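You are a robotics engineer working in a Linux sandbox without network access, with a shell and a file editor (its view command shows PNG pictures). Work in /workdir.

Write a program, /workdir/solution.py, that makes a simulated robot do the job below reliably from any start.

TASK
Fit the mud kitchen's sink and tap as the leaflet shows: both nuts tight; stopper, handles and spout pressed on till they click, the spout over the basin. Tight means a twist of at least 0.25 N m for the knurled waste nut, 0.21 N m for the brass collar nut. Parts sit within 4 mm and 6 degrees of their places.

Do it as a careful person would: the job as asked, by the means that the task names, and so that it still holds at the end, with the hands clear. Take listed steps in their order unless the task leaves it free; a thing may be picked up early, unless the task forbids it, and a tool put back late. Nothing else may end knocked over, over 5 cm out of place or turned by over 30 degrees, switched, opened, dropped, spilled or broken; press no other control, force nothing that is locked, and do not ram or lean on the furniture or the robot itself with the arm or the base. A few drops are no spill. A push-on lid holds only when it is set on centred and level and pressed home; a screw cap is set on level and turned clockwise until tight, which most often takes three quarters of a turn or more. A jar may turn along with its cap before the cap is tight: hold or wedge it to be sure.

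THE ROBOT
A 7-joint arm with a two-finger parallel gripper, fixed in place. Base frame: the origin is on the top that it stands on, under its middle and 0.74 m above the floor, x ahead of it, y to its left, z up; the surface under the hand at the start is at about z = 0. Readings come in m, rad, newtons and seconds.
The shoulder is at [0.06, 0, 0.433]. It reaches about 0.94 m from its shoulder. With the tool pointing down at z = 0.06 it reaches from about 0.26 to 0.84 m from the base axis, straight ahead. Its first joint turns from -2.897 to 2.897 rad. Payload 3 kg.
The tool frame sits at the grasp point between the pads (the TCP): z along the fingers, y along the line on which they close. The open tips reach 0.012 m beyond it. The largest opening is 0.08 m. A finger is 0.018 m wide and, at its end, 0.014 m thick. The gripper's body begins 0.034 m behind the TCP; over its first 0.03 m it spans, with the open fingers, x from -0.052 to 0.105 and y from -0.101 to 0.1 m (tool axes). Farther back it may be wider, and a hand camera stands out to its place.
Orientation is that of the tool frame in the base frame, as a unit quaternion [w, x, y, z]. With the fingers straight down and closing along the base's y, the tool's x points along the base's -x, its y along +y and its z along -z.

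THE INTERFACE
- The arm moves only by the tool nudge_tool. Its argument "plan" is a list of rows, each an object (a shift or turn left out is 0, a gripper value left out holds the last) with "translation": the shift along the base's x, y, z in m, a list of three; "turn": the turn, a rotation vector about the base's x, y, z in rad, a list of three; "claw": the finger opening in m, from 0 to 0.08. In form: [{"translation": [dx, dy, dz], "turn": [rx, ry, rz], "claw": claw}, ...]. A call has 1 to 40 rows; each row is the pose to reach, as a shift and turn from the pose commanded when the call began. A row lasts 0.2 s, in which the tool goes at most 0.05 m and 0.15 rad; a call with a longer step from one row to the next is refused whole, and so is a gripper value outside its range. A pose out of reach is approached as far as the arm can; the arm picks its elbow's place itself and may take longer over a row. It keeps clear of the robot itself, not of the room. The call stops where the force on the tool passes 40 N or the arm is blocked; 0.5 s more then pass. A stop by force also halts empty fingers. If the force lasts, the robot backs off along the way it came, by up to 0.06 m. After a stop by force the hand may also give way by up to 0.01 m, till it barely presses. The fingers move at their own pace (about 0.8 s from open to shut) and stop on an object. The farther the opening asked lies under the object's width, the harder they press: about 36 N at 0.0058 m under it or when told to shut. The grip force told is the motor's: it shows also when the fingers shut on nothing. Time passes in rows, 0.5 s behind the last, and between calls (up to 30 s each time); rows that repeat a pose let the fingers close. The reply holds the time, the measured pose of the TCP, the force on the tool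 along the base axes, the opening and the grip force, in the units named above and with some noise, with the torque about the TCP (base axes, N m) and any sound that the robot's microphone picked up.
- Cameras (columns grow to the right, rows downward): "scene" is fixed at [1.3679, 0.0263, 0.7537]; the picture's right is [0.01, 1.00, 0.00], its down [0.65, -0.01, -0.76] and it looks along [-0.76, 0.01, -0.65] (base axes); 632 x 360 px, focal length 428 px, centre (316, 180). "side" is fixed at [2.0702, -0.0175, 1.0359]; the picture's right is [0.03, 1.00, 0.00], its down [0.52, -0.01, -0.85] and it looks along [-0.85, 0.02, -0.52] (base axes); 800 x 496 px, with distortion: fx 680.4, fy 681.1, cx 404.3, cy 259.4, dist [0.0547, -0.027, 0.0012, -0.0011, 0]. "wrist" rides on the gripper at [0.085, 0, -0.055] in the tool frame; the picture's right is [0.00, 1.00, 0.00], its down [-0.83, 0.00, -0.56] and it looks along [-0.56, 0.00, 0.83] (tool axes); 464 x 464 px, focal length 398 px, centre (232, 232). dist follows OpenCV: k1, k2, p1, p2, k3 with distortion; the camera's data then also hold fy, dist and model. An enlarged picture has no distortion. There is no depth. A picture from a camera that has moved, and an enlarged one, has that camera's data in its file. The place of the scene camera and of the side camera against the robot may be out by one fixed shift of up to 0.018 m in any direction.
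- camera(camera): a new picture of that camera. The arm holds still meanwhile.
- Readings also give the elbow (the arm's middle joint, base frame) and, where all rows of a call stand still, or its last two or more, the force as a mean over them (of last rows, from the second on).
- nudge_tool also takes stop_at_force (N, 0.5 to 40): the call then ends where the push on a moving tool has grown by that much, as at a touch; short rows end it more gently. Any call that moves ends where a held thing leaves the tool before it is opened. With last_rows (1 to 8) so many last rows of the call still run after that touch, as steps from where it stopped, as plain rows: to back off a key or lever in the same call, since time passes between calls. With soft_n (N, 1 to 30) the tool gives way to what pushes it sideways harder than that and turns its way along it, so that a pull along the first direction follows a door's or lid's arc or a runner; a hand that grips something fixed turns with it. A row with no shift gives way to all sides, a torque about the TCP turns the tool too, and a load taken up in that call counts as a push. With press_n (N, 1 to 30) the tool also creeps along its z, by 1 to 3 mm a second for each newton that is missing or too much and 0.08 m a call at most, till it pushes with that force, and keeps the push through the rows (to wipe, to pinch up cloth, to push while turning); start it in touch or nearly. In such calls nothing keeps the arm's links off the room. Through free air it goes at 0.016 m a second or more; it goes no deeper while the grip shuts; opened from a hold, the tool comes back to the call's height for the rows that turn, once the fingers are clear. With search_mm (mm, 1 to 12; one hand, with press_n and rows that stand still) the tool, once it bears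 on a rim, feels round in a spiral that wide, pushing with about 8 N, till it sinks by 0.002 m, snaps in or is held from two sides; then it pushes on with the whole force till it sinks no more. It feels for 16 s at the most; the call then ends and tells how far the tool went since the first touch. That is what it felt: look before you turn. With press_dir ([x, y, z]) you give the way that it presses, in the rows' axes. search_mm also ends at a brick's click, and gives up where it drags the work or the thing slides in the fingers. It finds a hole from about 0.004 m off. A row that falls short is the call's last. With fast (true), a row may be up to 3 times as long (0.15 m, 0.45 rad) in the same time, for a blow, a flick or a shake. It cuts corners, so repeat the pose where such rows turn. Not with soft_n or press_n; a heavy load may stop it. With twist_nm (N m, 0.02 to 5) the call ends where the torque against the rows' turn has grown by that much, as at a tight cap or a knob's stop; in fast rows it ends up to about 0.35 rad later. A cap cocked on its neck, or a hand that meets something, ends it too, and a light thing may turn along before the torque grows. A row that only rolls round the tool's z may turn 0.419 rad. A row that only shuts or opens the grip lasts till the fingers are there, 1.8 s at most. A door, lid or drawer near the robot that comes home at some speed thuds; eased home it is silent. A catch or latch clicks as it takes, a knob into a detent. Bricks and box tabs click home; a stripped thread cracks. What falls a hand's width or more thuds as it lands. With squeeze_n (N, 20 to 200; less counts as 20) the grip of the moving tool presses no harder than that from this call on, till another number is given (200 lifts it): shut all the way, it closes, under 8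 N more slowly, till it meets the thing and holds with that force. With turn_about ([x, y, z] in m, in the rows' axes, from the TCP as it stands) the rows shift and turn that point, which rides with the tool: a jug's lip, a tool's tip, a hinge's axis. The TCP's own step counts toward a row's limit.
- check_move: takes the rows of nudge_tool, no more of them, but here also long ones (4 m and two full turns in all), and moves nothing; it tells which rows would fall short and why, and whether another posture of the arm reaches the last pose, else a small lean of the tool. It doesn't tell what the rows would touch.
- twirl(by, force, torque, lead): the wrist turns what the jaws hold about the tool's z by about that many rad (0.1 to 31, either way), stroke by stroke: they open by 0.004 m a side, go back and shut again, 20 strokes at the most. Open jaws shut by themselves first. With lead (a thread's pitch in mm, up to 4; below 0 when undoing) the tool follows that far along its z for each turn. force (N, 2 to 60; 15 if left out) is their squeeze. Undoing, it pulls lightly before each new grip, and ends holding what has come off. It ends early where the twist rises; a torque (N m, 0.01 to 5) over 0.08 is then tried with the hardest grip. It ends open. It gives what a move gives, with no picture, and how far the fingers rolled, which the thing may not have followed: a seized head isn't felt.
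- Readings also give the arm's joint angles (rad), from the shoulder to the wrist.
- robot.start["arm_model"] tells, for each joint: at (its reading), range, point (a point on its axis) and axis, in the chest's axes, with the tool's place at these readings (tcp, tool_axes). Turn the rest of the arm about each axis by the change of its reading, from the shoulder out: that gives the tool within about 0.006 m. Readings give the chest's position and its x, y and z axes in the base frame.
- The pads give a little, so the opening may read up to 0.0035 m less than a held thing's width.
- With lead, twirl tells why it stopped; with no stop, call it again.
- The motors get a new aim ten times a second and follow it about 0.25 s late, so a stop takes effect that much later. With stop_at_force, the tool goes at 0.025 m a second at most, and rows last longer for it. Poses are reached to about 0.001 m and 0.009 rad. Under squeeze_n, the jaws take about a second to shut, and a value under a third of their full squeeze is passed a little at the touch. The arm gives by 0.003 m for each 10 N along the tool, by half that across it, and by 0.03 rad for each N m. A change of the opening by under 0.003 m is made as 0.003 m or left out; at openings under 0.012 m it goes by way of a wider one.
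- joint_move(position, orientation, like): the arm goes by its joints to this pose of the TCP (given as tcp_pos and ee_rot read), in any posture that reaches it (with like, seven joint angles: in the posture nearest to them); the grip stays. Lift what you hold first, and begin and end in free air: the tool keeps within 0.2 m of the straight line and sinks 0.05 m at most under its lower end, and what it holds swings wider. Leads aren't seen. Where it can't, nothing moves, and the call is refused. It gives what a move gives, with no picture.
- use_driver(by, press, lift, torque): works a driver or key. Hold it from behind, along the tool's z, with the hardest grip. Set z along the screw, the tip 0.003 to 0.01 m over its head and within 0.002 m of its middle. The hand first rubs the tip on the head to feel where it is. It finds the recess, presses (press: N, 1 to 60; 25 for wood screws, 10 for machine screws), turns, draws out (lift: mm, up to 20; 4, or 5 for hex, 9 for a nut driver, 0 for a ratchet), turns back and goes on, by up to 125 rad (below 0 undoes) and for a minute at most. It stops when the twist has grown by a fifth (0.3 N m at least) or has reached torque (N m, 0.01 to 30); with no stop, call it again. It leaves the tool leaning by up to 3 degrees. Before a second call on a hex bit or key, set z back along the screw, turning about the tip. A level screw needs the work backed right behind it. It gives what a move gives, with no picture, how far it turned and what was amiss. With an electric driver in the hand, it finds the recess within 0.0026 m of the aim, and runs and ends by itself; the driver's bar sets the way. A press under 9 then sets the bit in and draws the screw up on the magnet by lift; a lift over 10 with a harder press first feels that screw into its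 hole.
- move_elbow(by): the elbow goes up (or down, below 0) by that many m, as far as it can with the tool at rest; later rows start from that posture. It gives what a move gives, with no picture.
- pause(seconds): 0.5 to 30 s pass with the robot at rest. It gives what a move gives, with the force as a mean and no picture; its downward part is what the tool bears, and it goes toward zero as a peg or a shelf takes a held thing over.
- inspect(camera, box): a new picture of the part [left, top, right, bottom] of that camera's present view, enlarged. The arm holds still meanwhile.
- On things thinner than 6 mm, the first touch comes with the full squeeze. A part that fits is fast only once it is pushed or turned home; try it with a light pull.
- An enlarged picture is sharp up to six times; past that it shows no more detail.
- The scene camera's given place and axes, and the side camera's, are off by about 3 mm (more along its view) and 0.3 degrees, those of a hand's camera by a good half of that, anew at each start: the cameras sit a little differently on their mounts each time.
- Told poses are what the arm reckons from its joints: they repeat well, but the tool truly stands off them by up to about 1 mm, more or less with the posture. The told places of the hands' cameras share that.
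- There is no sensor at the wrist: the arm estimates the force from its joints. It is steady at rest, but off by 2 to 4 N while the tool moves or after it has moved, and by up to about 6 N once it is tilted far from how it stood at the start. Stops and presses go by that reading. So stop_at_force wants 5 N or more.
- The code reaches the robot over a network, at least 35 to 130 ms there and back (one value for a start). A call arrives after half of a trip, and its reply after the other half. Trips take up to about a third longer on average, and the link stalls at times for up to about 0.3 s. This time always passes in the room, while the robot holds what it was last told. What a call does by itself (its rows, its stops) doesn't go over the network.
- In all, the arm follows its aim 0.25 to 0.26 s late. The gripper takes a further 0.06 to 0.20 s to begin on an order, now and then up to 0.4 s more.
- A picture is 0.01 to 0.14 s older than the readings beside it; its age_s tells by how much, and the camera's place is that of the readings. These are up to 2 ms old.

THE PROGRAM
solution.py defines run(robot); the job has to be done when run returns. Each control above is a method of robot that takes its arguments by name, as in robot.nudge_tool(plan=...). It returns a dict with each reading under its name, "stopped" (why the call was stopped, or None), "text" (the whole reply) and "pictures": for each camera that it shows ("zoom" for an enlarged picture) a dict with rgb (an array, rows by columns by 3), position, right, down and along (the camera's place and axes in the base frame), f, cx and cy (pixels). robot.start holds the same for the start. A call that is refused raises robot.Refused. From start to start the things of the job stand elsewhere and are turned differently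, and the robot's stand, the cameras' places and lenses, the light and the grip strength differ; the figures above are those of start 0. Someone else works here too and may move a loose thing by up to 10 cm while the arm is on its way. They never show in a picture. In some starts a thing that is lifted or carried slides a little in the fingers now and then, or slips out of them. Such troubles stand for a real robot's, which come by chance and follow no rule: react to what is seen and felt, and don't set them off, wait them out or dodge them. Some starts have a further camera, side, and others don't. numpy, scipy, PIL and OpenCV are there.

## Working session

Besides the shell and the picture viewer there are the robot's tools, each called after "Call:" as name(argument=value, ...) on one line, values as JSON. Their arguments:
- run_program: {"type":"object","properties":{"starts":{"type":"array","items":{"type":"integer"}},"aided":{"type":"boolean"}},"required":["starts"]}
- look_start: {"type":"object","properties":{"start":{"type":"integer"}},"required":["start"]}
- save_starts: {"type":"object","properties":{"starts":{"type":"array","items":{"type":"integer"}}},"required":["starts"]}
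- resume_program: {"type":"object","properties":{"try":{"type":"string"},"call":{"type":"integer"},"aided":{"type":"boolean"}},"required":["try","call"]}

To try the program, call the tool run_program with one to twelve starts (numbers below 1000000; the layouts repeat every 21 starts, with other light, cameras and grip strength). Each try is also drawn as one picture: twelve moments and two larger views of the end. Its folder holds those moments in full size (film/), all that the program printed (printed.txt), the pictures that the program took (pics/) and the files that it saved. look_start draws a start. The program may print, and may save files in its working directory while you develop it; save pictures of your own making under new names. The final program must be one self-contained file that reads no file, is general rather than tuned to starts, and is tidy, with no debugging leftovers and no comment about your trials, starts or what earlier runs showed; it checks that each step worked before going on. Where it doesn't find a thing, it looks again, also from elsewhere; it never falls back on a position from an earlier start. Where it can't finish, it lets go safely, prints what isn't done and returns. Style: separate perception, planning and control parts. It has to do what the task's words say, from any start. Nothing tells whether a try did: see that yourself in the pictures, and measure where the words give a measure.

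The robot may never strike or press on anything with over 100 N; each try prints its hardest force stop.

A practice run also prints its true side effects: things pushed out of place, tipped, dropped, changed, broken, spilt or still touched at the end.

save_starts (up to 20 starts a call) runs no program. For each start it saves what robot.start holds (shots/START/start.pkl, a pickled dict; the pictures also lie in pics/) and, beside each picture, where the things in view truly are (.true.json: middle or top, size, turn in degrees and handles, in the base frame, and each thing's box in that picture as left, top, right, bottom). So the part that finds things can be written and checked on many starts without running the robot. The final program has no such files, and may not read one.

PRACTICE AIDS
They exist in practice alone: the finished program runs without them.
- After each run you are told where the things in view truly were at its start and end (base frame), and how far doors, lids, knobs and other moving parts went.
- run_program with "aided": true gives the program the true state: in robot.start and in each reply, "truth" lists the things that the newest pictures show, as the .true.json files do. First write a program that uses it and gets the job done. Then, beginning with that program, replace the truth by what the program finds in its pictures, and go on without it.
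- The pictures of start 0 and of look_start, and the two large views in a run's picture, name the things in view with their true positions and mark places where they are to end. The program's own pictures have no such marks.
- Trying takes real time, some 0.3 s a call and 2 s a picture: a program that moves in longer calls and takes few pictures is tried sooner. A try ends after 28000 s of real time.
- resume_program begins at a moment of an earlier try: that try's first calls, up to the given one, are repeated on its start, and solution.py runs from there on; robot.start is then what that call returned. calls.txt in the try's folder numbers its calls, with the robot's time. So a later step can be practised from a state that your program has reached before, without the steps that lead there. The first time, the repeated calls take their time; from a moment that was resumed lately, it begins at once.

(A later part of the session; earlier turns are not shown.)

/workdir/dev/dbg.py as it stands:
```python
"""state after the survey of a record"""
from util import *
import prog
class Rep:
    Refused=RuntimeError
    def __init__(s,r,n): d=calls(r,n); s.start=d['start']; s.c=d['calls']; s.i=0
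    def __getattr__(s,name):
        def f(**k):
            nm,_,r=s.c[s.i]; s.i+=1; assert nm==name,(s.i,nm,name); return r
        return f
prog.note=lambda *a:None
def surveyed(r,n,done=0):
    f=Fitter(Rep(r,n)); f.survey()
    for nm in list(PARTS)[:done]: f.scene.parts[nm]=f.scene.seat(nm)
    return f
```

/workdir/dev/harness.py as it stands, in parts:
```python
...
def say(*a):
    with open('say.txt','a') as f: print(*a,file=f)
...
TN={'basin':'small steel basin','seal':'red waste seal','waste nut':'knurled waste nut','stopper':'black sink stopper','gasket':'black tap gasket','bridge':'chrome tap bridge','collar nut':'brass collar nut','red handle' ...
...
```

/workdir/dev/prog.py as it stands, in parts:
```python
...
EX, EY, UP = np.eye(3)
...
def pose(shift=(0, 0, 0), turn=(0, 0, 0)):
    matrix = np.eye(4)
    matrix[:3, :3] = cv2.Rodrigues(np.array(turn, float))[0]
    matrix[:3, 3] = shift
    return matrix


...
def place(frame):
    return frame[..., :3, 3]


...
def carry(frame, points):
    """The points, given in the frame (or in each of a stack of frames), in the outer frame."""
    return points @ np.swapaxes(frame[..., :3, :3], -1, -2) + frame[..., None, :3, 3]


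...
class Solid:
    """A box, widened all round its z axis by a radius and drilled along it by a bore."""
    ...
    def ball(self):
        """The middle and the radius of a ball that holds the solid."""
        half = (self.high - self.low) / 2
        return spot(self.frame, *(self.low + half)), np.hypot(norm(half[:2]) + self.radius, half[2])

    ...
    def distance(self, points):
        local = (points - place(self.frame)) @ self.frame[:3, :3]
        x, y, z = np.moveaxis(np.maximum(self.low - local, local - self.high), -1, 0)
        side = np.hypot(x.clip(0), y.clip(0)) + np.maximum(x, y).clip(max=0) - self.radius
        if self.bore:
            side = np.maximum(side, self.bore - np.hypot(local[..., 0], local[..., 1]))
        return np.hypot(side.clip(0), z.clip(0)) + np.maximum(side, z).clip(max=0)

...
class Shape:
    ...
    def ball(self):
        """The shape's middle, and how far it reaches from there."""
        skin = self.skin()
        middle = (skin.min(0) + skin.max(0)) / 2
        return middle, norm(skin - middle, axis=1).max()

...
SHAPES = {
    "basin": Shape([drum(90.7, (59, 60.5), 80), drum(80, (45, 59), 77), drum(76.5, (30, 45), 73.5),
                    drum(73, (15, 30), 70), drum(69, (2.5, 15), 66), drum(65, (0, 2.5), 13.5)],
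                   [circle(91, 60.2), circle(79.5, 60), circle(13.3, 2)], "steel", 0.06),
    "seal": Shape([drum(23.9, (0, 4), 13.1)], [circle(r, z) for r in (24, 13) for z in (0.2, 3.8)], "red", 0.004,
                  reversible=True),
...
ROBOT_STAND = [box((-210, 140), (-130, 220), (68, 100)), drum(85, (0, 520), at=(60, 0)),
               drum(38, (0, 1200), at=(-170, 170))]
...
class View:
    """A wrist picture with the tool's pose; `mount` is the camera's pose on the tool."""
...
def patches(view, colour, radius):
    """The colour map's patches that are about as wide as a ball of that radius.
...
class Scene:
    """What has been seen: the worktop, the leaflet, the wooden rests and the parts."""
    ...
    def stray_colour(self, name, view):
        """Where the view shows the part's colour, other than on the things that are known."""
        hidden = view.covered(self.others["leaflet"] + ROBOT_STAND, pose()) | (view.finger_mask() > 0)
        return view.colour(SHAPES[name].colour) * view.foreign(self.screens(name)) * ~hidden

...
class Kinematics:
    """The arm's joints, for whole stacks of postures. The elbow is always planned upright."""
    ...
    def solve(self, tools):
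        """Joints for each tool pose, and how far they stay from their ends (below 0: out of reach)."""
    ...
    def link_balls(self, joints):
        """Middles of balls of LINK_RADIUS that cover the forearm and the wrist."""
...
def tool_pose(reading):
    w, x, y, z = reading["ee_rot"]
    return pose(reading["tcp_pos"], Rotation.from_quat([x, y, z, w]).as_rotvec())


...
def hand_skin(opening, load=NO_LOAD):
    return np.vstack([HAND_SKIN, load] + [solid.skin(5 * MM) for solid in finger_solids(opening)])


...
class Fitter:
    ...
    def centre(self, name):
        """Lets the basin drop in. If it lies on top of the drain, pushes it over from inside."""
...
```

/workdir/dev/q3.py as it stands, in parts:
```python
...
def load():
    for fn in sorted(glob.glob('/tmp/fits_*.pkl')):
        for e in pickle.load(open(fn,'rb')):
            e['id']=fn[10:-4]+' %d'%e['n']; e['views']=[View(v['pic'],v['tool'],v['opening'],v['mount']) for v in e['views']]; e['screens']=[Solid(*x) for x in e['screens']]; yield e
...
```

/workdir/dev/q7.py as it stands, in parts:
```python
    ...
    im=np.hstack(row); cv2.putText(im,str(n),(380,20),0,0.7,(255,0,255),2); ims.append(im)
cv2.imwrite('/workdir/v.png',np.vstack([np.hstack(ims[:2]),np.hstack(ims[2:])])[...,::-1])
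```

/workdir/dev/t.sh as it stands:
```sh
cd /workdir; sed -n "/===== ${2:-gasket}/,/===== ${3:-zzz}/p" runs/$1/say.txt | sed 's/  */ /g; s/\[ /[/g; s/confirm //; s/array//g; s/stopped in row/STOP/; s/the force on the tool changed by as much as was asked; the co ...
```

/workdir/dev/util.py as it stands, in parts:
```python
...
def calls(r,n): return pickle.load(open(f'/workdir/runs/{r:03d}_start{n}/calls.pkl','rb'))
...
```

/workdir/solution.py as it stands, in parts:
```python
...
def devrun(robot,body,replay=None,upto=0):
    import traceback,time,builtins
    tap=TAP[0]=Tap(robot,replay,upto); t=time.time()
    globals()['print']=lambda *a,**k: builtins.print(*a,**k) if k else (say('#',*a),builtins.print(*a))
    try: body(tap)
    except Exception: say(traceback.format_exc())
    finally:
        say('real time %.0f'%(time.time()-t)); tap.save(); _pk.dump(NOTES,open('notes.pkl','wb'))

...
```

Call:
run_program(starts=[1,12], aided=true)

```text
start 1: the program ran to its end; ended at 305 s after 231 calls; force stops 0; side effects: none; picture: runs/043_start1/film.png
truly, at the start (base frame, m): small steel basin middle [0.472, -0.658, 0.031], turned 96.0 degrees; red waste seal middle [0.276, -0.578, 0.018], turned 87.0 degrees; black tap gasket middle [0.291, -0.041, 0.023], turned 70.0 degrees; chrome tap bridge middle [0.432, -0.095, 0.01], turned 93.0 degrees; knurled waste nut middle [0.304, -0.688, 0.009], turned 89.0 degrees; black sink stopper middle [0.179, -0.765, 0.015], turned 66.0 degrees; brass collar nut middle [0.564, -0.124, 0.007], turned 97.0 degrees; red tap handle middle [0.507, -0.076, 0.013], turned 86.0 degrees; blue tap handle middle [0.469, 0.054, 0.013], turned 124.0 degrees; swan neck spout middle [0.266, 0.031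, 0.069], turned -20.0 degrees; leaflet middle [0.081, -0.482, 0.133], turned 100.0 degrees; ribbed seal rest middle [0.276, -0.578, 0.008], turned 87.0 degrees; tap parts board middle [0.278, -0.015, 0.015], turned 70.0 degrees
truly, at the end (base frame, m): small steel basin middle [0.472, -0.658, 0.031], turned 96.0 degrees; red waste seal middle [0.276, -0.578, 0.018], turned 87.0 degrees; black tap gasket middle [0.393, -0.082, 0.017], turned 64.0 degrees; chrome tap bridge middle [0.433, -0.095, 0.01], turned 93.0 degrees; knurled waste nut middle [0.304, -0.688, 0.009], turned 89.0 degrees; black sink stopper middle [0.179, -0.765, 0.015], turned 66.0 degrees; brass collar nut middle [0.564, -0.124, 0.007], turned 97.0 degrees; red tap handle middle [0.507, -0.076, 0.013], turned 86.0 degrees; blue tap handle middle [0.469, 0.054, 0.013], turned 124.0 degrees; swan neck spout middle [0.266, 0.031, 0.069], turned -20.0 degrees; tap parts board middle [0.278, -0.015, 0.015], turned 70.0 degrees
s stopped: out of reach
a view is left out: a move was stopped: out of reach
a view is left out: a move was stopped: out of reach
a view is left out: a move was stopped: out of reach
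a view is left out: a move was stopped: out of reach
a view is left out: a move was stopped: out of reach
a view is left out: a move was stopped: out of reach
the gasket is not to be seen; trying again
a move was stopped: out of reach; trying again
a move was stopped: out of reach; trying again
a move was stopped: out of reach; trying again
a move was stopped: out of reach; trying again
a move was stopped: out of reach; trying again
a move was stopped: out of reach; trying again
a move was stopped: out of reach; trying again
a move was stopped: out of reach; trying again
a move was stopped: out of reach; trying again
a move was stopped: out of reach; trying again
a move was stopped: out of reach; trying again
a move was stopped: out of reach; trying again
a move was stopped: out of reach; trying again
a move was stopped: out of reach; trying again
a move was stopped: out of reach; trying again
a move was stopped: out of reach; trying again
a move was stopped: out of reach; trying again
a move was stopped: out of reach; trying again
a move was stopped: out of reach; trying again
a move was stopped: out of reach; trying again
a move was stopped: out of reach; trying again
a move was stopped: out of reach; trying again
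a move was stopped: out of reach; trying again
a move was stopped: out of reach; trying again
a move was stopped: out of reach; trying again
a move was stopped: out of reach; trying again
a move was stopped: out of reach; trying again
a move was stopped: out of reach; trying again
a move was stopped: out of reach; trying again
a move was stopped: out of reach; trying again
a move was stopped: out of reach; trying again
a move was stopped: out of reach; trying again
a move was stopped: out of reach; trying again
a move was stopped: out of reach; trying again
a move was stopped: out of reach; trying again
a move was stopped: out of reach; trying again
a move was stopped: out of reach; trying again
a move was stopped: out of reach; trying again
a move was stopped: out of reach; trying again
a move was stopped: out of reach; trying again
a move was stopped: out of reach; trying again
a move was stopped: out of reach; trying again
a move was stopped: out of reach; trying again
a move was stopped: out of reach; trying again
a move was stopped: out of reach; trying again

start 12: the program ran to its end; ended at 3210 s after 1475 calls; force stops 0; side effects: none; picture: runs/043_start12/film.png
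truly, at the start (base frame, m): small steel basin middle [0.767, 0.463, 0.031], turned 166.0 degrees; red waste seal middle [0.661, 0.203, 0.018], turned 179.0 degrees; black tap gasket middle [0.096, 0.305, 0.023], turned 176.0 degrees; chrome tap bridge middle [0.095, 0.399, 0.01], turned -175.0 degrees; knurled waste nut middle [0.794, 0.271, 0.009], turned 157.0 degrees; black sink stopper middle [0.802, 0.164, 0.015], turned -173.0 degrees; brass collar nut middle [0.196, 0.556, 0.007], turned -150.0 degrees; red tap handle middle [0.22, 0.472, 0.013], turned 146.0 degrees; blue tap handle middle [0.011, 0.513, 0.013], turned -134.0 degrees; swan neck spout middle [0.034, 0.26, 0.069], turned 86.0 degrees; leaflet middle [0.415, 0.017, 0.133], turned -174.0 degrees; ribbed seal rest middle [0.661, 0.203, 0.008], turned 179.0 degrees
truly, at the end (base frame, m): 
the fingers do not get at the gasket; trying again
the gasket cannot be gripped where it lies; trying again
the fingers do not get at the gasket; trying again
the fingers do not get at the gasket; trying again
the gasket cannot be gripped where it lies; trying again
the gasket cannot be gripped where it lies; trying again
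the gasket cannot be gripped where it lies; trying again
the fingers do not get at the gasket; trying again
the gasket cannot be gripped where it lies; trying again
the bridge is no longer where it was; trying again
the bridge cannot be gripped where it lies; trying again
dropped; trying again
the bridge is not in the fingers
the fingers do not get at the bridge; trying again
dropped; trying again
the collar nut is not in the fingers
the fingers do not get at the collar nut; trying again
the fingers do not get at the collar nut; trying again
dropped; trying again
the red handle is not in the fingers
the fingers do not get at the red handle; trying again
the fingers do not get at the red handle; trying again
the fingers do not get at the red handle; trying again
the fingers do not get at the red handle; trying again
the fingers do not get at the red handle; trying again
the fingers do not get at the red handle; trying again
the fingers do not get at the red handle; trying again
the fingers do not get at the red handle; trying again
dropped; trying again
the blue handle is not in the fingers
dropped; trying again
the spout is not in the fingers
the spout cannot be gripped where it lies; trying again
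the spout cannot be gripped where it lies; trying again
the spout cannot be gripped where it lies; trying again
the spout cannot be gripped where it lies; trying again
the spout cannot be gripped where it lies; trying again
the spout cannot be gripped where it lies; trying again
the fingers do not get at the spout; trying again
the spout is not in the fingers; trying again
```

```bash
cd /workdir/dev; sed -i "s/lambda \*a,\*\*k: builtins.print(\*a,\*\*k) if k else (say('#',\*a),builtins.print(\*a))/lambda *a,**k: builtins.print(*a,**k) if k else say('#',*a)/" harness.py; grep -c "else say('#'" harness.py; sh t.sh 043_start1 gasket bridge | head -48 | cut -c1-170; echo; grep -v '^  ' ../runs/043_start12/say.txt | sed 's/  */ /g; s/\[ /[/g' | sed -n '/= gasket/,$p' | grep -v confirm | uniq | cut -c1-120 | head -70
```

```text
1
===== gasket
 37 10 t89 [311. -120.7 102.1] F [0.5, -0.4, -0.2] w 0.056 
 38 3 t90 [268.8 -99.4 87.2] F [0.5, -0.2, -0.1] w 0.056 
* 40 gasket sup 0.71 col 0.85 [290.3 -40.7 20. ] d [-0.2 0.2 0. ] r [0. 0. -0.001]
 41 2 t93 [270.2 -94.8 67.5] F [0.8, -0.6, -0.2] w 0.056 
 42 8 {'saf': 10} t95 [272.3 -87.6 28.1] F [0.7, -1.2, -0.8] w 0.056 
* 44 gasket sup 0.57 col 0.87 [290.3 -40.5 20. ] d [0.2 0. 0. ] r [0. 0. 0.]
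 45 4 t98 [272.2 -87.6 28.1] F [0.8, -1.3, -0.6] w 0.0371 
 46 5 t100 [272.8 -87.7 68. ] F [1.1, -0.6, -0.9] w 0.0371 
* 48 gasket sup 0.66 col 0.89 [290.9 -40.7 58.6] d [-0.3 -0. 1.1] r [0.003 -0.021 0.001]
 49 5 t104 [362. -117.1 119.9] F [0.9, -1.3, -1.7] w 0.0371 
 50 6 t106 [361.9 -117.4 119.4] F [1.0, -0.3, -1.6] w 0.0371 
EV drop gasket [-72. 232. 120.]
 51 4 t108 [362. -117.5 119.5] F [0.8, -0.4, -1.5] w 0.0571 
 52 5 t110 [362. -117.5 119.4] F [0.8, -0.5, -1.5] w 0.0 
# dropped; trying again
 53 9 {'saf': 28} t112 [362.1 -117.7 160.1] F [0.6, 0.2, -1.6] w 0.0 
# the gasket is not in the fingers
 56 24 t118 [429.1 -134.9 256.7] F [0.9, -1.1, -0.7] w 0.0799  out of reach, approached as far as the arm can: row 16 (row 16: joint 5, 6 at
# a view is left out: a move was stopped: out of reach
 57 19 t118 [444.4 -168.2 262.2] F [0.6, 0.0, -1.0] w 0.0799  out of reach, approached as far as the arm can: row 2 (row 2: joint 5, 6 at it
# a view is left out: a move was stopped: out of reach
 58 17 t120 [435.5 -182.7 266.7] F [-0.6, 1.0, -1.6] w 0.0799  out of reach, approached as far as the arm can: row 2 (row 2: joint 5, 6 at i
# a view is left out: a move was stopped: out of reach
 59 11 t120 [435.9 -178.6 269.2] F [0.0, 0.1, -1.1] w 0.0799  out of reach, approached as far as the arm can: row 1 (row 1: joint 5, 6 at it
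# a view is left out: a move was stopped: out of reach
 60 16 t121 [446. -194.9 271.1] F [1.2, -0.1, -1.0] w 0.0799  out of reach, approached as far as the arm can: row 1 (row 1: joint 5, 6 at it
# a view is left out: a move was stopped: out of reach
 61 25 t122 [451.2 -213. 273.1] F [0.7, 0.1, -1.2] w 0.0799  out of reach, approached as far as the arm can: row 1 (row 1: joint 5, 6 at its
# a view is left out: a move was stopped: out of reach
 62 21 t123 [448.8 -212.8 274.3] F [0.0, 0.1, -1.2] w 0.0799  out of reach, approached as far as the arm can: row 1 (row 1: joint 5, 6 at it
# a view is left out: a move was stopped: out of reach
 63 9 t124 [454.9 -195.7 279.7] F [0.2, -0.5, -0.7] w 0.0799  out of reach, approached as far as the arm can: row 1 (row 1: joint 5, 6 at it
# a view is left out: a move was stopped: out of reach
 64 14 t125 [457.2 -186.8 280.4] F [0.2, -0.6, -1.1] w 0.0799  out of reach, approached as far as the arm can: row 1 (row 1: joint 5, 6 at i
# a view is left out: a move was stopped: out of reach
# the gasket is not to be seen; trying again
 65 8 {'saf': 28} t126 [455.8 -188.1 288.8] F [0.5, -0.1, -1.6] w 0.0799  out of reach, approached as far as the arm can: row 3 (row 3: join
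 66 10 t127 [454.7 -183.9 289.6] F [0.6, -0.5, -1.3] w 0.0799  out of reach, approached as far as the arm can: row 1 (row 1: joint 5, 6 at i
# a view is left out: a move was stopped: out of reach
 67 17 t128 [465.3 -222.2 295.8] F [0.9, -0.5, -0.5] w 0.0799  out of reach, approached as far as the arm can: row 2 (row 2: joint 5, 6 at i
# a view is left out: a move was stopped: out of reach
 68 12 t129 [456.1 -230.6 297.5] F [0.3, -0.2, -1.0] w 0.0799  out of reach, approached as far as the arm can: row 1 (row 1: joint 5, 6 at i
# a view is left out: a move was stopped: out of reach
 69 8 t129 [455.9 -226.9 298.5] F [-0.1, -0.7, -0.8] w 0.0799  out of reach, approached as far as the arm can: row 1 (row 1: joint 5, 6 at i
# a view is left out: a move was stopped: out of reach
 70 14 t130 [465.4 -245.6 301.1] F [-0.6, -1.0, -1.6] w 0.0799  out of reach, approached as far as the arm can: row 1 (row 1: joint 5, 6 at 
# a view is left out: a move was stopped: out of reach

===== gasket
# the fingers do not get at the gasket; trying again
* 56 search spout 0.70 (array([74.5, 284.5, 0. ]), -4)
* 67 stray gasket 0.53 mid [103.1 310.1 -25. ] tilt 74 true [96.0, 305.0, 23.0] tilt 0
# the gasket cannot be gripped where it lies; trying again
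* 72 search spout 0.70 (array([73.3, 284.3, 0. ]), -4)
* 84 stray gasket 0.74 mid [96.2 304.1 22.8] tilt 1 true [96.0, 305.0, 23.0] tilt 0
# the fingers do not get at the gasket; trying again
* 115 search spout 0.70 (array([74.2, 284.8, 0. ]), -4)
* 126 stray gasket 0.74 mid [96.5 303.6 22.6] tilt 2 true [96.0, 305.0, 23.0] tilt 0
# the fingers do not get at the gasket; trying again
* 157 search spout 0.70 (array([74.1, 284.3, 0. ]), -4)
* 168 stray gasket 0.62 mid [68.1 334. -12.9] tilt 78 true [96.0, 305.0, 23.0] tilt 0
# the gasket cannot be gripped where it lies; trying again
* 172 search spout 0.71 (array([73.6, 284.6, 0. ]), -4)
* 184 stray gasket 0.56 mid [112.2 312.3 -16.8] tilt 74 true [96.0, 305.0, 23.0] tilt 0
# the gasket cannot be gripped where it lies; trying again
* 189 search spout 0.69 (array([73.5, 284.2, 0. ]), -4)
* 202 stray gasket 0.34 mid [51. 313.9 43.8] tilt 107 true [96.0, 305.0, 23.0] tilt 0
* 213 stray gasket 0.43 mid [80.4 317.9 5.7] tilt 64 true [96.0, 305.0, 23.0] tilt 0
# the gasket cannot be gripped where it lies; trying again
* 218 search spout 0.71 (array([73.5, 284.1, 0. ]), -4)
* 231 stray gasket 0.45 mid [33.5 255.5 63.4] tilt 113 true [96.0, 305.0, 23.0] tilt 0
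# the fingers do not get at the gasket; trying again
* 249 search spout 0.63 (array([74.4, 284.9, 0. ]), -4)
* 260 stray gasket 0.36 mid [95.6 296.1 7.6] tilt 132 true [96.0, 305.0, 23.0] tilt 0
# the gasket cannot be gripped where it lies; trying again
EV FAILED gasket the gasket could not be fitted
===== bridge
# the bridge is no longer where it was; trying again
* 287 stray bridge 0.55 mid [135.6 364.6 0.8] tilt 104 true [137.0, 369.0, 10.0] tilt 0
# the bridge cannot be gripped where it lies; trying again
* 302 stray bridge 0.53 mid [130.1 375.9 3.3] tilt 92 true [137.0, 369.0, 10.0] tilt 0
EV drop bridge [-44. 279. 77.]
# dropped; trying again
# the bridge is not in the fingers
* 334 stray bridge 0.65 mid [141.4 393.2 1.5] tilt 94 true [147.0, 386.0, 10.0] tilt 0
* 348 set down bridge 0.8598 0.7562 [0.102 0.398 0.052 1. ]
* 362 stray bridge 0.51 mid [98.3 392.4 23. ] tilt 111 true [93.0, 390.0, 24.0] tilt 10
# the fingers do not get at the bridge; trying again
* 403 stray bridge 0.62 mid [98.5 394. 22. ] tilt 110 true [93.0, 390.0, 24.0] tilt 10
* 419 set down bridge 0.8694 0.8918 [0.087 0.4 0.038 1. ]
* 434 stray bridge 0.47 mid [94.4 399.9 22.6] tilt 75 true [98.0, 395.0, 23.0] tilt 9
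* 449 set down bridge 0.8672 0.7251 [0.094 0.392 0.039 1. ]
* 466 stray bridge 0.50 mid [105. 385.5 7.9] tilt 104 true [101.0, 391.0, 10.0] tilt 0
* 484 set down bridge 0.8617 0.7082 [0.087 0.401 0.039 1. ]
* 499 stray bridge 0.60 mid [107. 399.7 19.9] tilt 110 true [102.0, 396.0, 23.0] tilt 9
* 514 set down bridge 0.867 0.725 [0.096 0.408 0.026 1. ]
EV FAILED bridge the bridge could not be fitted
===== collar nut
EV drop collar nut [115. 238. 190.]
# dropped; trying again
# the collar nut is not in the fingers
* 555 stray collar nut 0.84 mid [259.7 524.6 15.4] tilt 90 true [259.0, 525.0, 15.0] tilt 90
* 577 set down collar nut 0.7309 0.5005 [0.091 0.396 0.04 1. ]
* 592 stray collar nut 0.82 mid [94.4 402.7 31.1] tilt 90 true [94.0, 403.0, 30.0] tilt 90
# the fingers do not get at the collar nut; trying again
* 626 stray collar nut 0.82 mid [109.9 398.5 30.9] tilt 91 true [110.0, 399.0, 30.0] tilt 90
# the fingers do not get at the collar nut; trying again
* 659 stray collar nut 0.83 mid [124.8 394.8 31. ] tilt 90 true [124.0, 395.0, 30.0] tilt 90
* 673 set down collar nut 0.0229 0.4993 [0.095 0.398 0.043 1. ]
* 688 stray collar nut 0.70 mid [95.7 397.3 27.6] tilt 133 true [95.0, 398.0, 27.0] tilt 180
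* 706 set down collar nut 0.0079 0.0045 [0.096 0.399 0.032 1. ]
* 721 stray collar nut 0.70 mid [96.9 388.2 27.8] tilt 137 true [97.0, 389.0, 27.0] tilt 180
* 734 set down collar nut 0.008 0.0 [0.095 0.398 0.023 1. ]
* 749 stray collar nut 0.74 mid [95.6 407.6 27.4] tilt 133 true [95.0, 408.0, 27.0] tilt 180
* 760 set down collar nut 0.0078 0.0028 [0.095 0.399 0.017 1. ]
* 776 stray collar nut 0.87 mid [92.4 400.5 27.4] tilt 0 true [92.0, 401.0, 27.0] tilt 180
* 797 set on collar nut 129.5838 [-0.26 0.177 1.584]
* 801 screwed collar nut 120.9807 the twist at the wrist rose to the torque asked for
```

```bash
cd /workdir/dev; tail -n1 ../runs/043_start1/say.txt ../runs/043_start12/say.txt; ls -l --time-style=full-iso ../runs/043_start12/say.txt ../runs/043_start1/say.txt ../solution.py | cut -c25-; python - <<'E'
from util import *
d=calls(43,1)
for i in (48,49,53,54,55,56,57):
    nm,k,r=d['calls'][i-1]; print(i,nm,r if isinstance(r,Exception) else r.get('joint angles'))
print(d['calls'][55][2]['text'][-700:]); print(d['start']['arm_model']['range'])
E
sh t.sh 043_start12 gasket bridge | head -24
```

```text
==> ../runs/043_start1/say.txt <==
real time 221

==> ../runs/043_start12/say.txt <==
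real time 2738
  52199 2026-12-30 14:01:31.571270024 +0000 ../runs/043_start1/say.txt
 105210 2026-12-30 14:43:28.663432898 +0000 ../runs/043_start12/say.txt
  94566 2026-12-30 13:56:21.167977842 +0000 ../solution.py
48 camera None
49 nudge_tool [-0.438, 0.283, 0.124, 2.747, 1.351, 0.279, 0.269]
53 nudge_tool [-0.173, 0.286, 0.101, 2.611, 2.227, -0.209, -0.374]
54 pause [-0.173, 0.286, 0.101, 2.609, 2.229, -0.209, -0.375]
55 camera None
56 nudge_tool [0.843, 0.532, -0.916, 2.248, 2.857, -0.572, 0.67]
57 nudge_tool [0.702, 0.527, -0.885, 2.176, 2.878, -0.571, 0.644]
clock: 117.5
tcp_pos: [0.4291, -0.1349, 0.2567]
ee_rot: [0.273, 0.938, -0.205, 0.057]
wrist_force: [0.9, -1.1, -0.7]
moment: [0.02, 0.22, -0.13]
gripper_width: 0.0799
grasp_force: 0.0
joint angles: [0.843, 0.532, -0.916, 2.248, 2.857, -0.572, 0.67]
elbow: [0.2441, 0.1079, 0.6801]
out of reach, approached as far as the arm can: row 16 (row 16: joint 5, 6 at its end (1 is at the shoulder); short by 0.009 m and 0.087 rad)
joints allow a turn about the tool's z of: [1.396, -4.363]
chest position: [-0.0001, 0.0, 0.4332]
chest axes: [[1.0, 0.0, 0.0], [0.0, 1.0, 0.0], [0.0, 0.0, 1.0]]
[[-2.86234, 2.86234], [-1.72788, 1.72788], [-2.86234, 2.86234], [0.10472, 3.03687], [-2.86234, 2.86234], [-0.57596, 3.12414], [-3.64774, 2.07694]]
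===== gasket
 27 9 t75 [182.1 321.8 97.7] F [2.5, 0.1, -0.6] w 0.056 
 28 2 t76 [169.6 299.1 86.7] F [1.5, -0.1, -0.1] w 0.056 
* 30 gasket sup 0.83 col 0.86 [96.8 303.9 20. ] d [-0.6 0.1 0. ] r [0. 0. 0.001]
 31 2 t78 [167.2 299.9 66.7] F [1.8, 0.9, 0.8] w 0.056 
 32 9 {'saf': 10} t79 [163.4 299.9 51.6] F [1.6, -1.1, 0.9] w 0.056  out of reach, approached as far as the arm can: row 5 (row 5: the arm w
 33 5 t81 [171. 298.5 86.8] F [0.2, 0.8, -1.3] w 0.056 
 34 1 t82 [170.8 298.7 86.6] F [0.2, 0.8, -1.3] w 0.056 
* 36 gasket sup 0.86 col 0.81 [96.7 303.7 20. ] d [0.1 0.1 0. ] r [0. 0. -0.001]
 37 3 t85 [165.9 299.4 66.2] F [0.4, 0.9, 0.1] w 0.056 
 38 9 {'saf': 10} t86 [164.2 299.5 55.4] F [0.0, 1.2, 0.1] w 0.056  out of reach, approached as far as the arm can: row 4 (row 4: the arm wo
 39 4 t88 [169.1 298.5 86. ] F [1.1, 1.2, -1.0] w 0.056 
 40 1 t89 [171.1 299.5 86.1] F [0.7, 0.3, -0.6] w 0.056 
* 42 gasket sup 0.86 col 0.83 [96.6 303.7 20. ] d [0.1 0. 0. ] r [0. 0. 0.]
 43 3 t91 [167.1 299.3 67.1] F [0.3, 0.4, 0.4] w 0.056 
 44 9 {'saf': 10} t93 [164.3 298.9 50.8] F [-1.1, -0.2, 1.1] w 0.056  out of reach, approached as far as the arm can: row 5 (row 5: the arm 
 45 5 t94 [170. 299.1 86.2] F [0.7, 0.1, -0.2] w 0.056 
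 46 1 t96 [169.8 299.2 87.2] F [0.1, 0.2, 0.4] w 0.056 
* 48 gasket sup 0.85 col 0.84 [96.8 303.8 20. ] d [-0.2 -0.1 0. ] r [0. 0. -0.]
 49 2 t98 [166.7 299.8 66.8] F [-0.2, -0.3, -1.8] w 0.056 
 50 9 {'saf': 10} t100 [163.6 299.8 51.9] F [1.2, 1.2, -0.1] w 0.056  out of reach, approached as far as the arm can: row 5 (row 5: the arm 
 51 5 t101 [170.6 298.4 86.9] F [0.9, 0.3, 1.1] w 0.056 
# the fingers do not get at the gasket; trying again
 52 9 {'saf': 28} t104 [170.3 298.2 126.6] F [1.5, 1.0, -0.8] w 0.056 
```

```bash
cd /workdir/dev; python - <<'E'
from dbg import *
d=calls(43,12)
for i in (28,31,32,38):
    nm,k,r=d['calls'][i-1]; print(i,r.get('joint angles'),[l for l in r['text'].split('\n') if 'reach' in l]); T=tool_pose(r); print(T[:3,0],T[:3,2])
arm=Kinematics(d['start']); r=d['calls'][31][2]; T=tool_pose(r); q,s=arm.solve([T,T@pose(0.024*UP)]); print(q,s)
print(arm.link_balls(np.array([r['joint angles']]))[0]*1e3, arm.shoulder)
print(arm.points*1e3)
# all "out of reach" texts ever seen
import re,collections
C=collections.Counter()
for fn in glob.glob('/workdir/runs/0[34]*/calls.pkl'):
    try: dd=pickle.load(open(fn,'rb'))
    except Exception: continue
    for nm,k,r in dd['calls']:
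        if isinstance(r,dict) and 'out of reach' in r['text']:
            l=[l for l in r['text'].split('\n') if 'out of reach' in l][0]; C[(fn.split('/')[3],re.sub(r'row \d+:? ?|short by.*','',l[45:])[:90])]+=1
for k,v in C.items(): print(k,v)
E
```

```text
28 [1.07, 0.424, 0.243, 2.726, 1.075, 0.108, 0.283] []
[-0.98  0.06  0.2 ] [-0.2   0.01 -0.98]
31 [1.004, 0.517, 0.314, 2.679, 1.15, 0.044, 0.194] []
[-0.98  0.06  0.2 ] [-0.2   0.01 -0.98]
32 [0.949, 0.593, 0.374, 2.639, 1.216, -0.014, 0.113] ["out of reach, approached as far as the arm can: row 5 (row 5: the arm would meet the robot's body; short by 0.007 m and 0.0 rad)"]
[-0.98  0.06  0.2 ] [-0.2   0.01 -0.98]
38 [0.958, 0.578, 0.363, 2.641, 1.26, 0.003, 0.079] ["out of reach, approached as far as the arm can: row 4 (row 4: the arm would meet the robot's body; short by 0.006 m and 0.0 rad)"]
[-0.98  0.06  0.2 ] [-0.2   0.01 -0.98]
[[ 1.38  0.56  0.    2.6   1.5   0.2  -0.06]
 [ 1.4   0.65  0.    2.53  1.63  0.2  -0.18]] [0.44 0.51]
[[118.14 289.34 272.13]
 [114.27 364.23 273.49]
 [126.75 277.14 329.13]
 [122.88 352.03 330.48]
 [135.35 264.94 386.12]
 [131.48 339.83 387.47]
 [143.96 252.74 443.11]
 [140.09 327.63 444.47]
 [152.31 245.53 500.2 ]
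 [163.78 229.27 576.19]
 [175.25 213.   652.18]
 [196.88 299.07 218.58]
 [204.78 298.78 257.79]
 [210.72 298.55 287.2 ]] [0.06 0.   0.43]
[[ 59.8   0.1 433. ]
 [ 59.8   0.1 433. ]
 [ 18.6  -0.1 746.3]
 [100.3   3.7 757.1]
 [460.9  19.4 602.2]
 [460.9  19.4 602.2]
 [548.8  23.  495.2]]
('040_start2', 'n: (joint 7 at its end (1 is at the shoulder); ') 1
('043_start12', "n: (the arm would meet the robot's body; ") 12
('043_start1', 'n: (joint 5, 6 at its end (1 is at the shoulder); ') 83
('043_start1', 'n: (joint 5, 6, 7 at its end (1 is at the shoulder); ') 90
('043_start1', 'n: (joint 5, 7 at its end (1 is at the shoulder); ') 3
```

```bash
cd /workdir/dev; cat plan_all.py; python - <<'E'
from dbg import *
def gaps(r):
    T=tool_pose(r); return [round(float(s.distance(carry(T,hand_skin(r['gripper_width']))).min()*1e3),1) for s in ROBOT_STAND]
d=calls(43,12)
for i in (31,32,38,44): print(i,gaps(d['calls'][i-1][2]))
for fn in sorted(glob.glob('/workdir/runs/04[0-3]*/calls.pkl')+glob.glob('/workdir/runs/03[89]*/calls.pkl')):
    try: dd=pickle.load(open(fn,'rb'))
    except Exception: continue
    R=[r for nm,k,r in dd['calls'] if isinstance(r,dict) and 'tcp_pos' in r and 'out of reach' not in r['text']]
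    near=[r for r in R if np.hypot(r['tcp_pos'][0],r['tcp_pos'][1]-0.05)<0.42]
    q=np.array([r['joint angles'] for r in R])
    print(fn.split('/')[3],np.min([gaps(r) for r in near],0) if near else None,'q6 min %.2f |q5| %.2f |q3| %.2f'%(q[:,5].min(),abs(q[:,4]).max(),abs(q[:,2]).max()))
E
```

```text
from dbg import *
import time
def truth_scene(n):
    T=truth0(n); sc=Scene(); del sc.others['unexplored']
    st=pickle.load(open(f'/workdir/shots/{n}/start.pkl','rb'))
    return T,sc,st
if __name__=='__main__':
    for n in range(20):
        T=truth0(n); print(n,[k for k in list(TN.values())+['leaflet','ribbed seal rest','tap parts board'] if k not in T],end=' ')
    print(); print(truth0(1).get('leaflet')); print(json.load(open('/workdir/shots/1/pics/000_scene.true.json')).keys())
31 [9.9, 133.0, 227.0]
32 [5.2, 131.5, 223.6]
38 [5.7, 131.2, 224.5]
44 [5.4, 130.6, 224.0]
038_start0 [ 11.  91. 236.] q6 min -0.13 |q5| 1.86 |q3| 0.59
038_start6 [ 38.5  57.  365.8] q6 min -0.27 |q5| 2.01 |q3| 1.29
039_start6 None q6 min 0.39 |q5| 0.54 |q3| 0.68
040_start1 None q6 min 0.22 |q5| 0.99 |q3| 0.74
040_start2 None q6 min -0.25 |q5| 1.57 |q3| 1.75
040_start3 [399.  158.7 429. ] q6 min 0.31 |q5| 0.76 |q3| 0.43
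040_start4 [ 47.1  80.7 413.6] q6 min -0.14 |q5| 1.85 |q3| 0.83
041_start1 [ 26.   43.7 371.8] q6 min -0.13 |q5| 2.24 |q3| 0.74
041_start3 [102.2 101.8 234.6] q6 min -0.35 |q5| 1.96 |q3| 0.55
041_start5 [381.8 150.7 392.8] q6 min 0.38 |q5| 0.69 |q3| 0.46
041_start7 [ 44.2  93.2 287.4] q6 min -0.18 |q5| 1.91 |q3| 0.58
042_start10 [ 75.6 193.2 241.2] q6 min -0.08 |q5| 0.71 |q3| 0.39
042_start3 [101.5 120.  373.3] q6 min -0.35 |q5| 1.92 |q3| 0.48
042_start7 [ 79.1  95.9 354.4] q6 min -0.19 |q5| 1.85 |q3| 0.59
042_start8 [  1.7 144.9 139.2] q6 min -0.26 |q5| 1.91 |q3| 0.68
043_start1 [ 24.4  42.2 371.1] q6 min -0.21 |q5| 2.30 |q3| 0.74
043_start12 [ 1.9 64.9 64.2] q6 min -0.38 |q5| 1.85 |q3| 0.76
```

```bash
cd /workdir/dev; cat > q9.py <<'E'
"""dump the inputs of find_stray of a run from its record and notes"""
from dbg import *
r,n=int(sys.argv[1]),int(sys.argv[2]); d=calls(r,n)
N=pickle.load(open(f'/workdir/runs/{r:03d}_start{n}/notes.pkl','rb'))
exec(open('harness.py').read().split('TN=')[1].split('\n')[0].join(['TN=','']))
M=[e for e in N if e[1]=='calib'][0][3]; Vs=views(r,n,M); byn={v.n:v for v in Vs}
f=surveyed(r,n); sc=f.scene; OUT=[]
for e in N:
    if e[1] in SHAPES and len(e[3])>1:
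        vs=[v for v in Vs if v.n<=e[0]][-len(e[3]):]; tt=None
        for v in vs:
            t=d['calls'][v.n-1][2].get('truth'); t=t['things'] if isinstance(t,dict) else t
            tt=next((x for x in t or [] if x['name']==TN[e[1]]),tt)
        A=sum(np.eye(3)-np.outer(v.camera[:3,2],v.camera[:3,2]) for v in vs); b=sum((np.eye(3)-np.outer(v.camera[:3,2],v.camera[:3,2]))@place(v.camera) for v in vs)
        parts=dict(sc.parts); parts.update({x[1]:x[2] for x in N if x[1] in SHAPES and x[0]<e[0]}); parts.pop(e[1],None)
        OUT.append(dict(id=f'{r}_{n} {e[0]}',name=e[1],target=np.linalg.solve(A,b),truth=tt,W=sc.worktop,parts=parts,others={k:[(x.low,x.high,x.radius,x.bore,x.frame) for x in s] for k,s in sc.others.items()},
            views=[dict(pic=dict(rgb=v.rgb,f=v.focal,cx=v.centre[0],cy=v.centre[1]),tool=v.tool,opening=v.opening,mount=M) for v in vs]))
pickle.dump(OUT,open(f'/workdir/dev/stray_{r}_{n}.pkl','wb')); print(len(OUT),[o['id'].split()[1]+o['name'][:3] for o in OUT]); print(OUT[-1]['truth'])
E
python q9.py 43 12; grep -v '^  ' ../runs/043_start12/say.txt | sed 's/  */ /g; s/\[ /[/g' | sed -n '/= red handle/,$p' | grep -v confirm | uniq | cut -c1-100 | grep -v "^#" | awk 'NR<5 || NR>9' | head -30
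cat > q10.py <<'E'
from dbg import *
import time
def load():
    for fn in sorted(glob.glob('/workdir/dev/stray_*.pkl')):
        for e in pickle.load(open(fn,'rb')):
            e['views']=[View(v['pic'],v['tool'],v['opening'],v['mount']) for v in e['views']]
            sc=Scene(); sc.worktop=e['W']; sc.parts=e['parts']; sc.others={k:[Solid(*x) for x in s] for k,s in e['others'].items()}; e['scene']=sc; yield e
if __name__=='__main__':
    ims=[]
    for e in load():
        if e['id'] in sys.argv[1:]:
            for v in e['views']:
                c=e['scene'].stray_colour(e['name'],v); m=sum(m for _,m,_ in patches(v,c,SHAPES[e['name']].ball()[1]))
                im=v.rgb.copy(); im[(c>0.4)]=(255,128,0); im[(c*m>0.4)]=(255,0,255); ims+= [np.vstack([v.rgb,im])]
    cv2.imwrite('/workdir/v.png',cv2.resize(np.hstack(ims),None,fx=1560/464/len(ims),fy=1560/464/len(ims),interpolation=cv2.INTER_AREA)[...,::-1])
E
python q10.py "43_12 67" "43_12 287"
```

```text
44 ['67gas', '84gas', '126gas', '168gas', '184gas', '202gas', '213gas', '231gas', '260gas', '287bri', '302bri', '334bri', '362bri', '403bri', '434bri', '466bri', '499bri', '555col', '592col', '626col', '659col', '688col', '721col', '749col', '776col', '839red', '878red', '918red', '957red', '997red', '1036red', '1077red', '1118red', '1177blu', '1206blu', '1234blu', '1299spo', '1317spo', '1335spo', '1352spo', '1369spo', '1388spo', '1406spo', '1456spo']
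None
===== red handle
EV drop red handle [43. 228. 113.]
* 839 stray red handle 0.83 mid [145.1 473.2 13.9] tilt 180 
* 878 stray red handle 0.82 mid [145. 472.8 14.3] tilt 178 
* 1118 stray red handle 0.82 mid [145. 473.1 14.4] tilt 180 
EV FAILED red handle the red handle could not be fitted
===== blue handle
EV drop blue handle [84. 438. 144.]
* 1177 stray blue handle 0.81 mid [-12.5 418.1 14.2] tilt 180 
* 1190 set down blue handle 1.4966 0.5946 [0.009 0.53 0.019 1. ]
* 1206 stray blue handle 0.81 mid [10.9 523.1 17.2] tilt 59 
* 1219 set down blue handle 0.0028 0.6993 [0.011 0.512 0.001 1. ]
* 1234 stray blue handle 0.75 mid [10.6 511.7 14.2] tilt 0 
* 1255 set on blue handle 125.0038 [0.586 -0.305 1.504]
* 1257 clicked blue handle 123.5026 20 1
* 1266 inspect blue handle [0.001 0.001 0.008]
EV fitted blue handle
===== spout
EV drop spout [-169. 410. 193.]
* 1299 stray spout 0.36 mid [94.4 217.9 47.9] tilt 119 
* 1317 stray spout 0.59 mid [95.2 239.7 39.8] tilt 41 
* 1335 stray spout 0.47 mid [94.7 233.4 38.1] tilt 34 
* 1352 stray spout 0.52 mid [96.9 237. 41.8] tilt 40 
* 1369 stray spout 0.38 mid [94. 220.1 22.6] tilt 34 
* 1388 stray spout 0.54 mid [95.8 236.1 38. ] tilt 40 
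* 1406 stray spout 0.45 mid [87.7 239.2 31.4] tilt 37 
* 1456 stray spout 0.66 mid [92.2 255.4 37.4] tilt 52 
EV FAILED spout the spout could not be fitted
real time 2738
```

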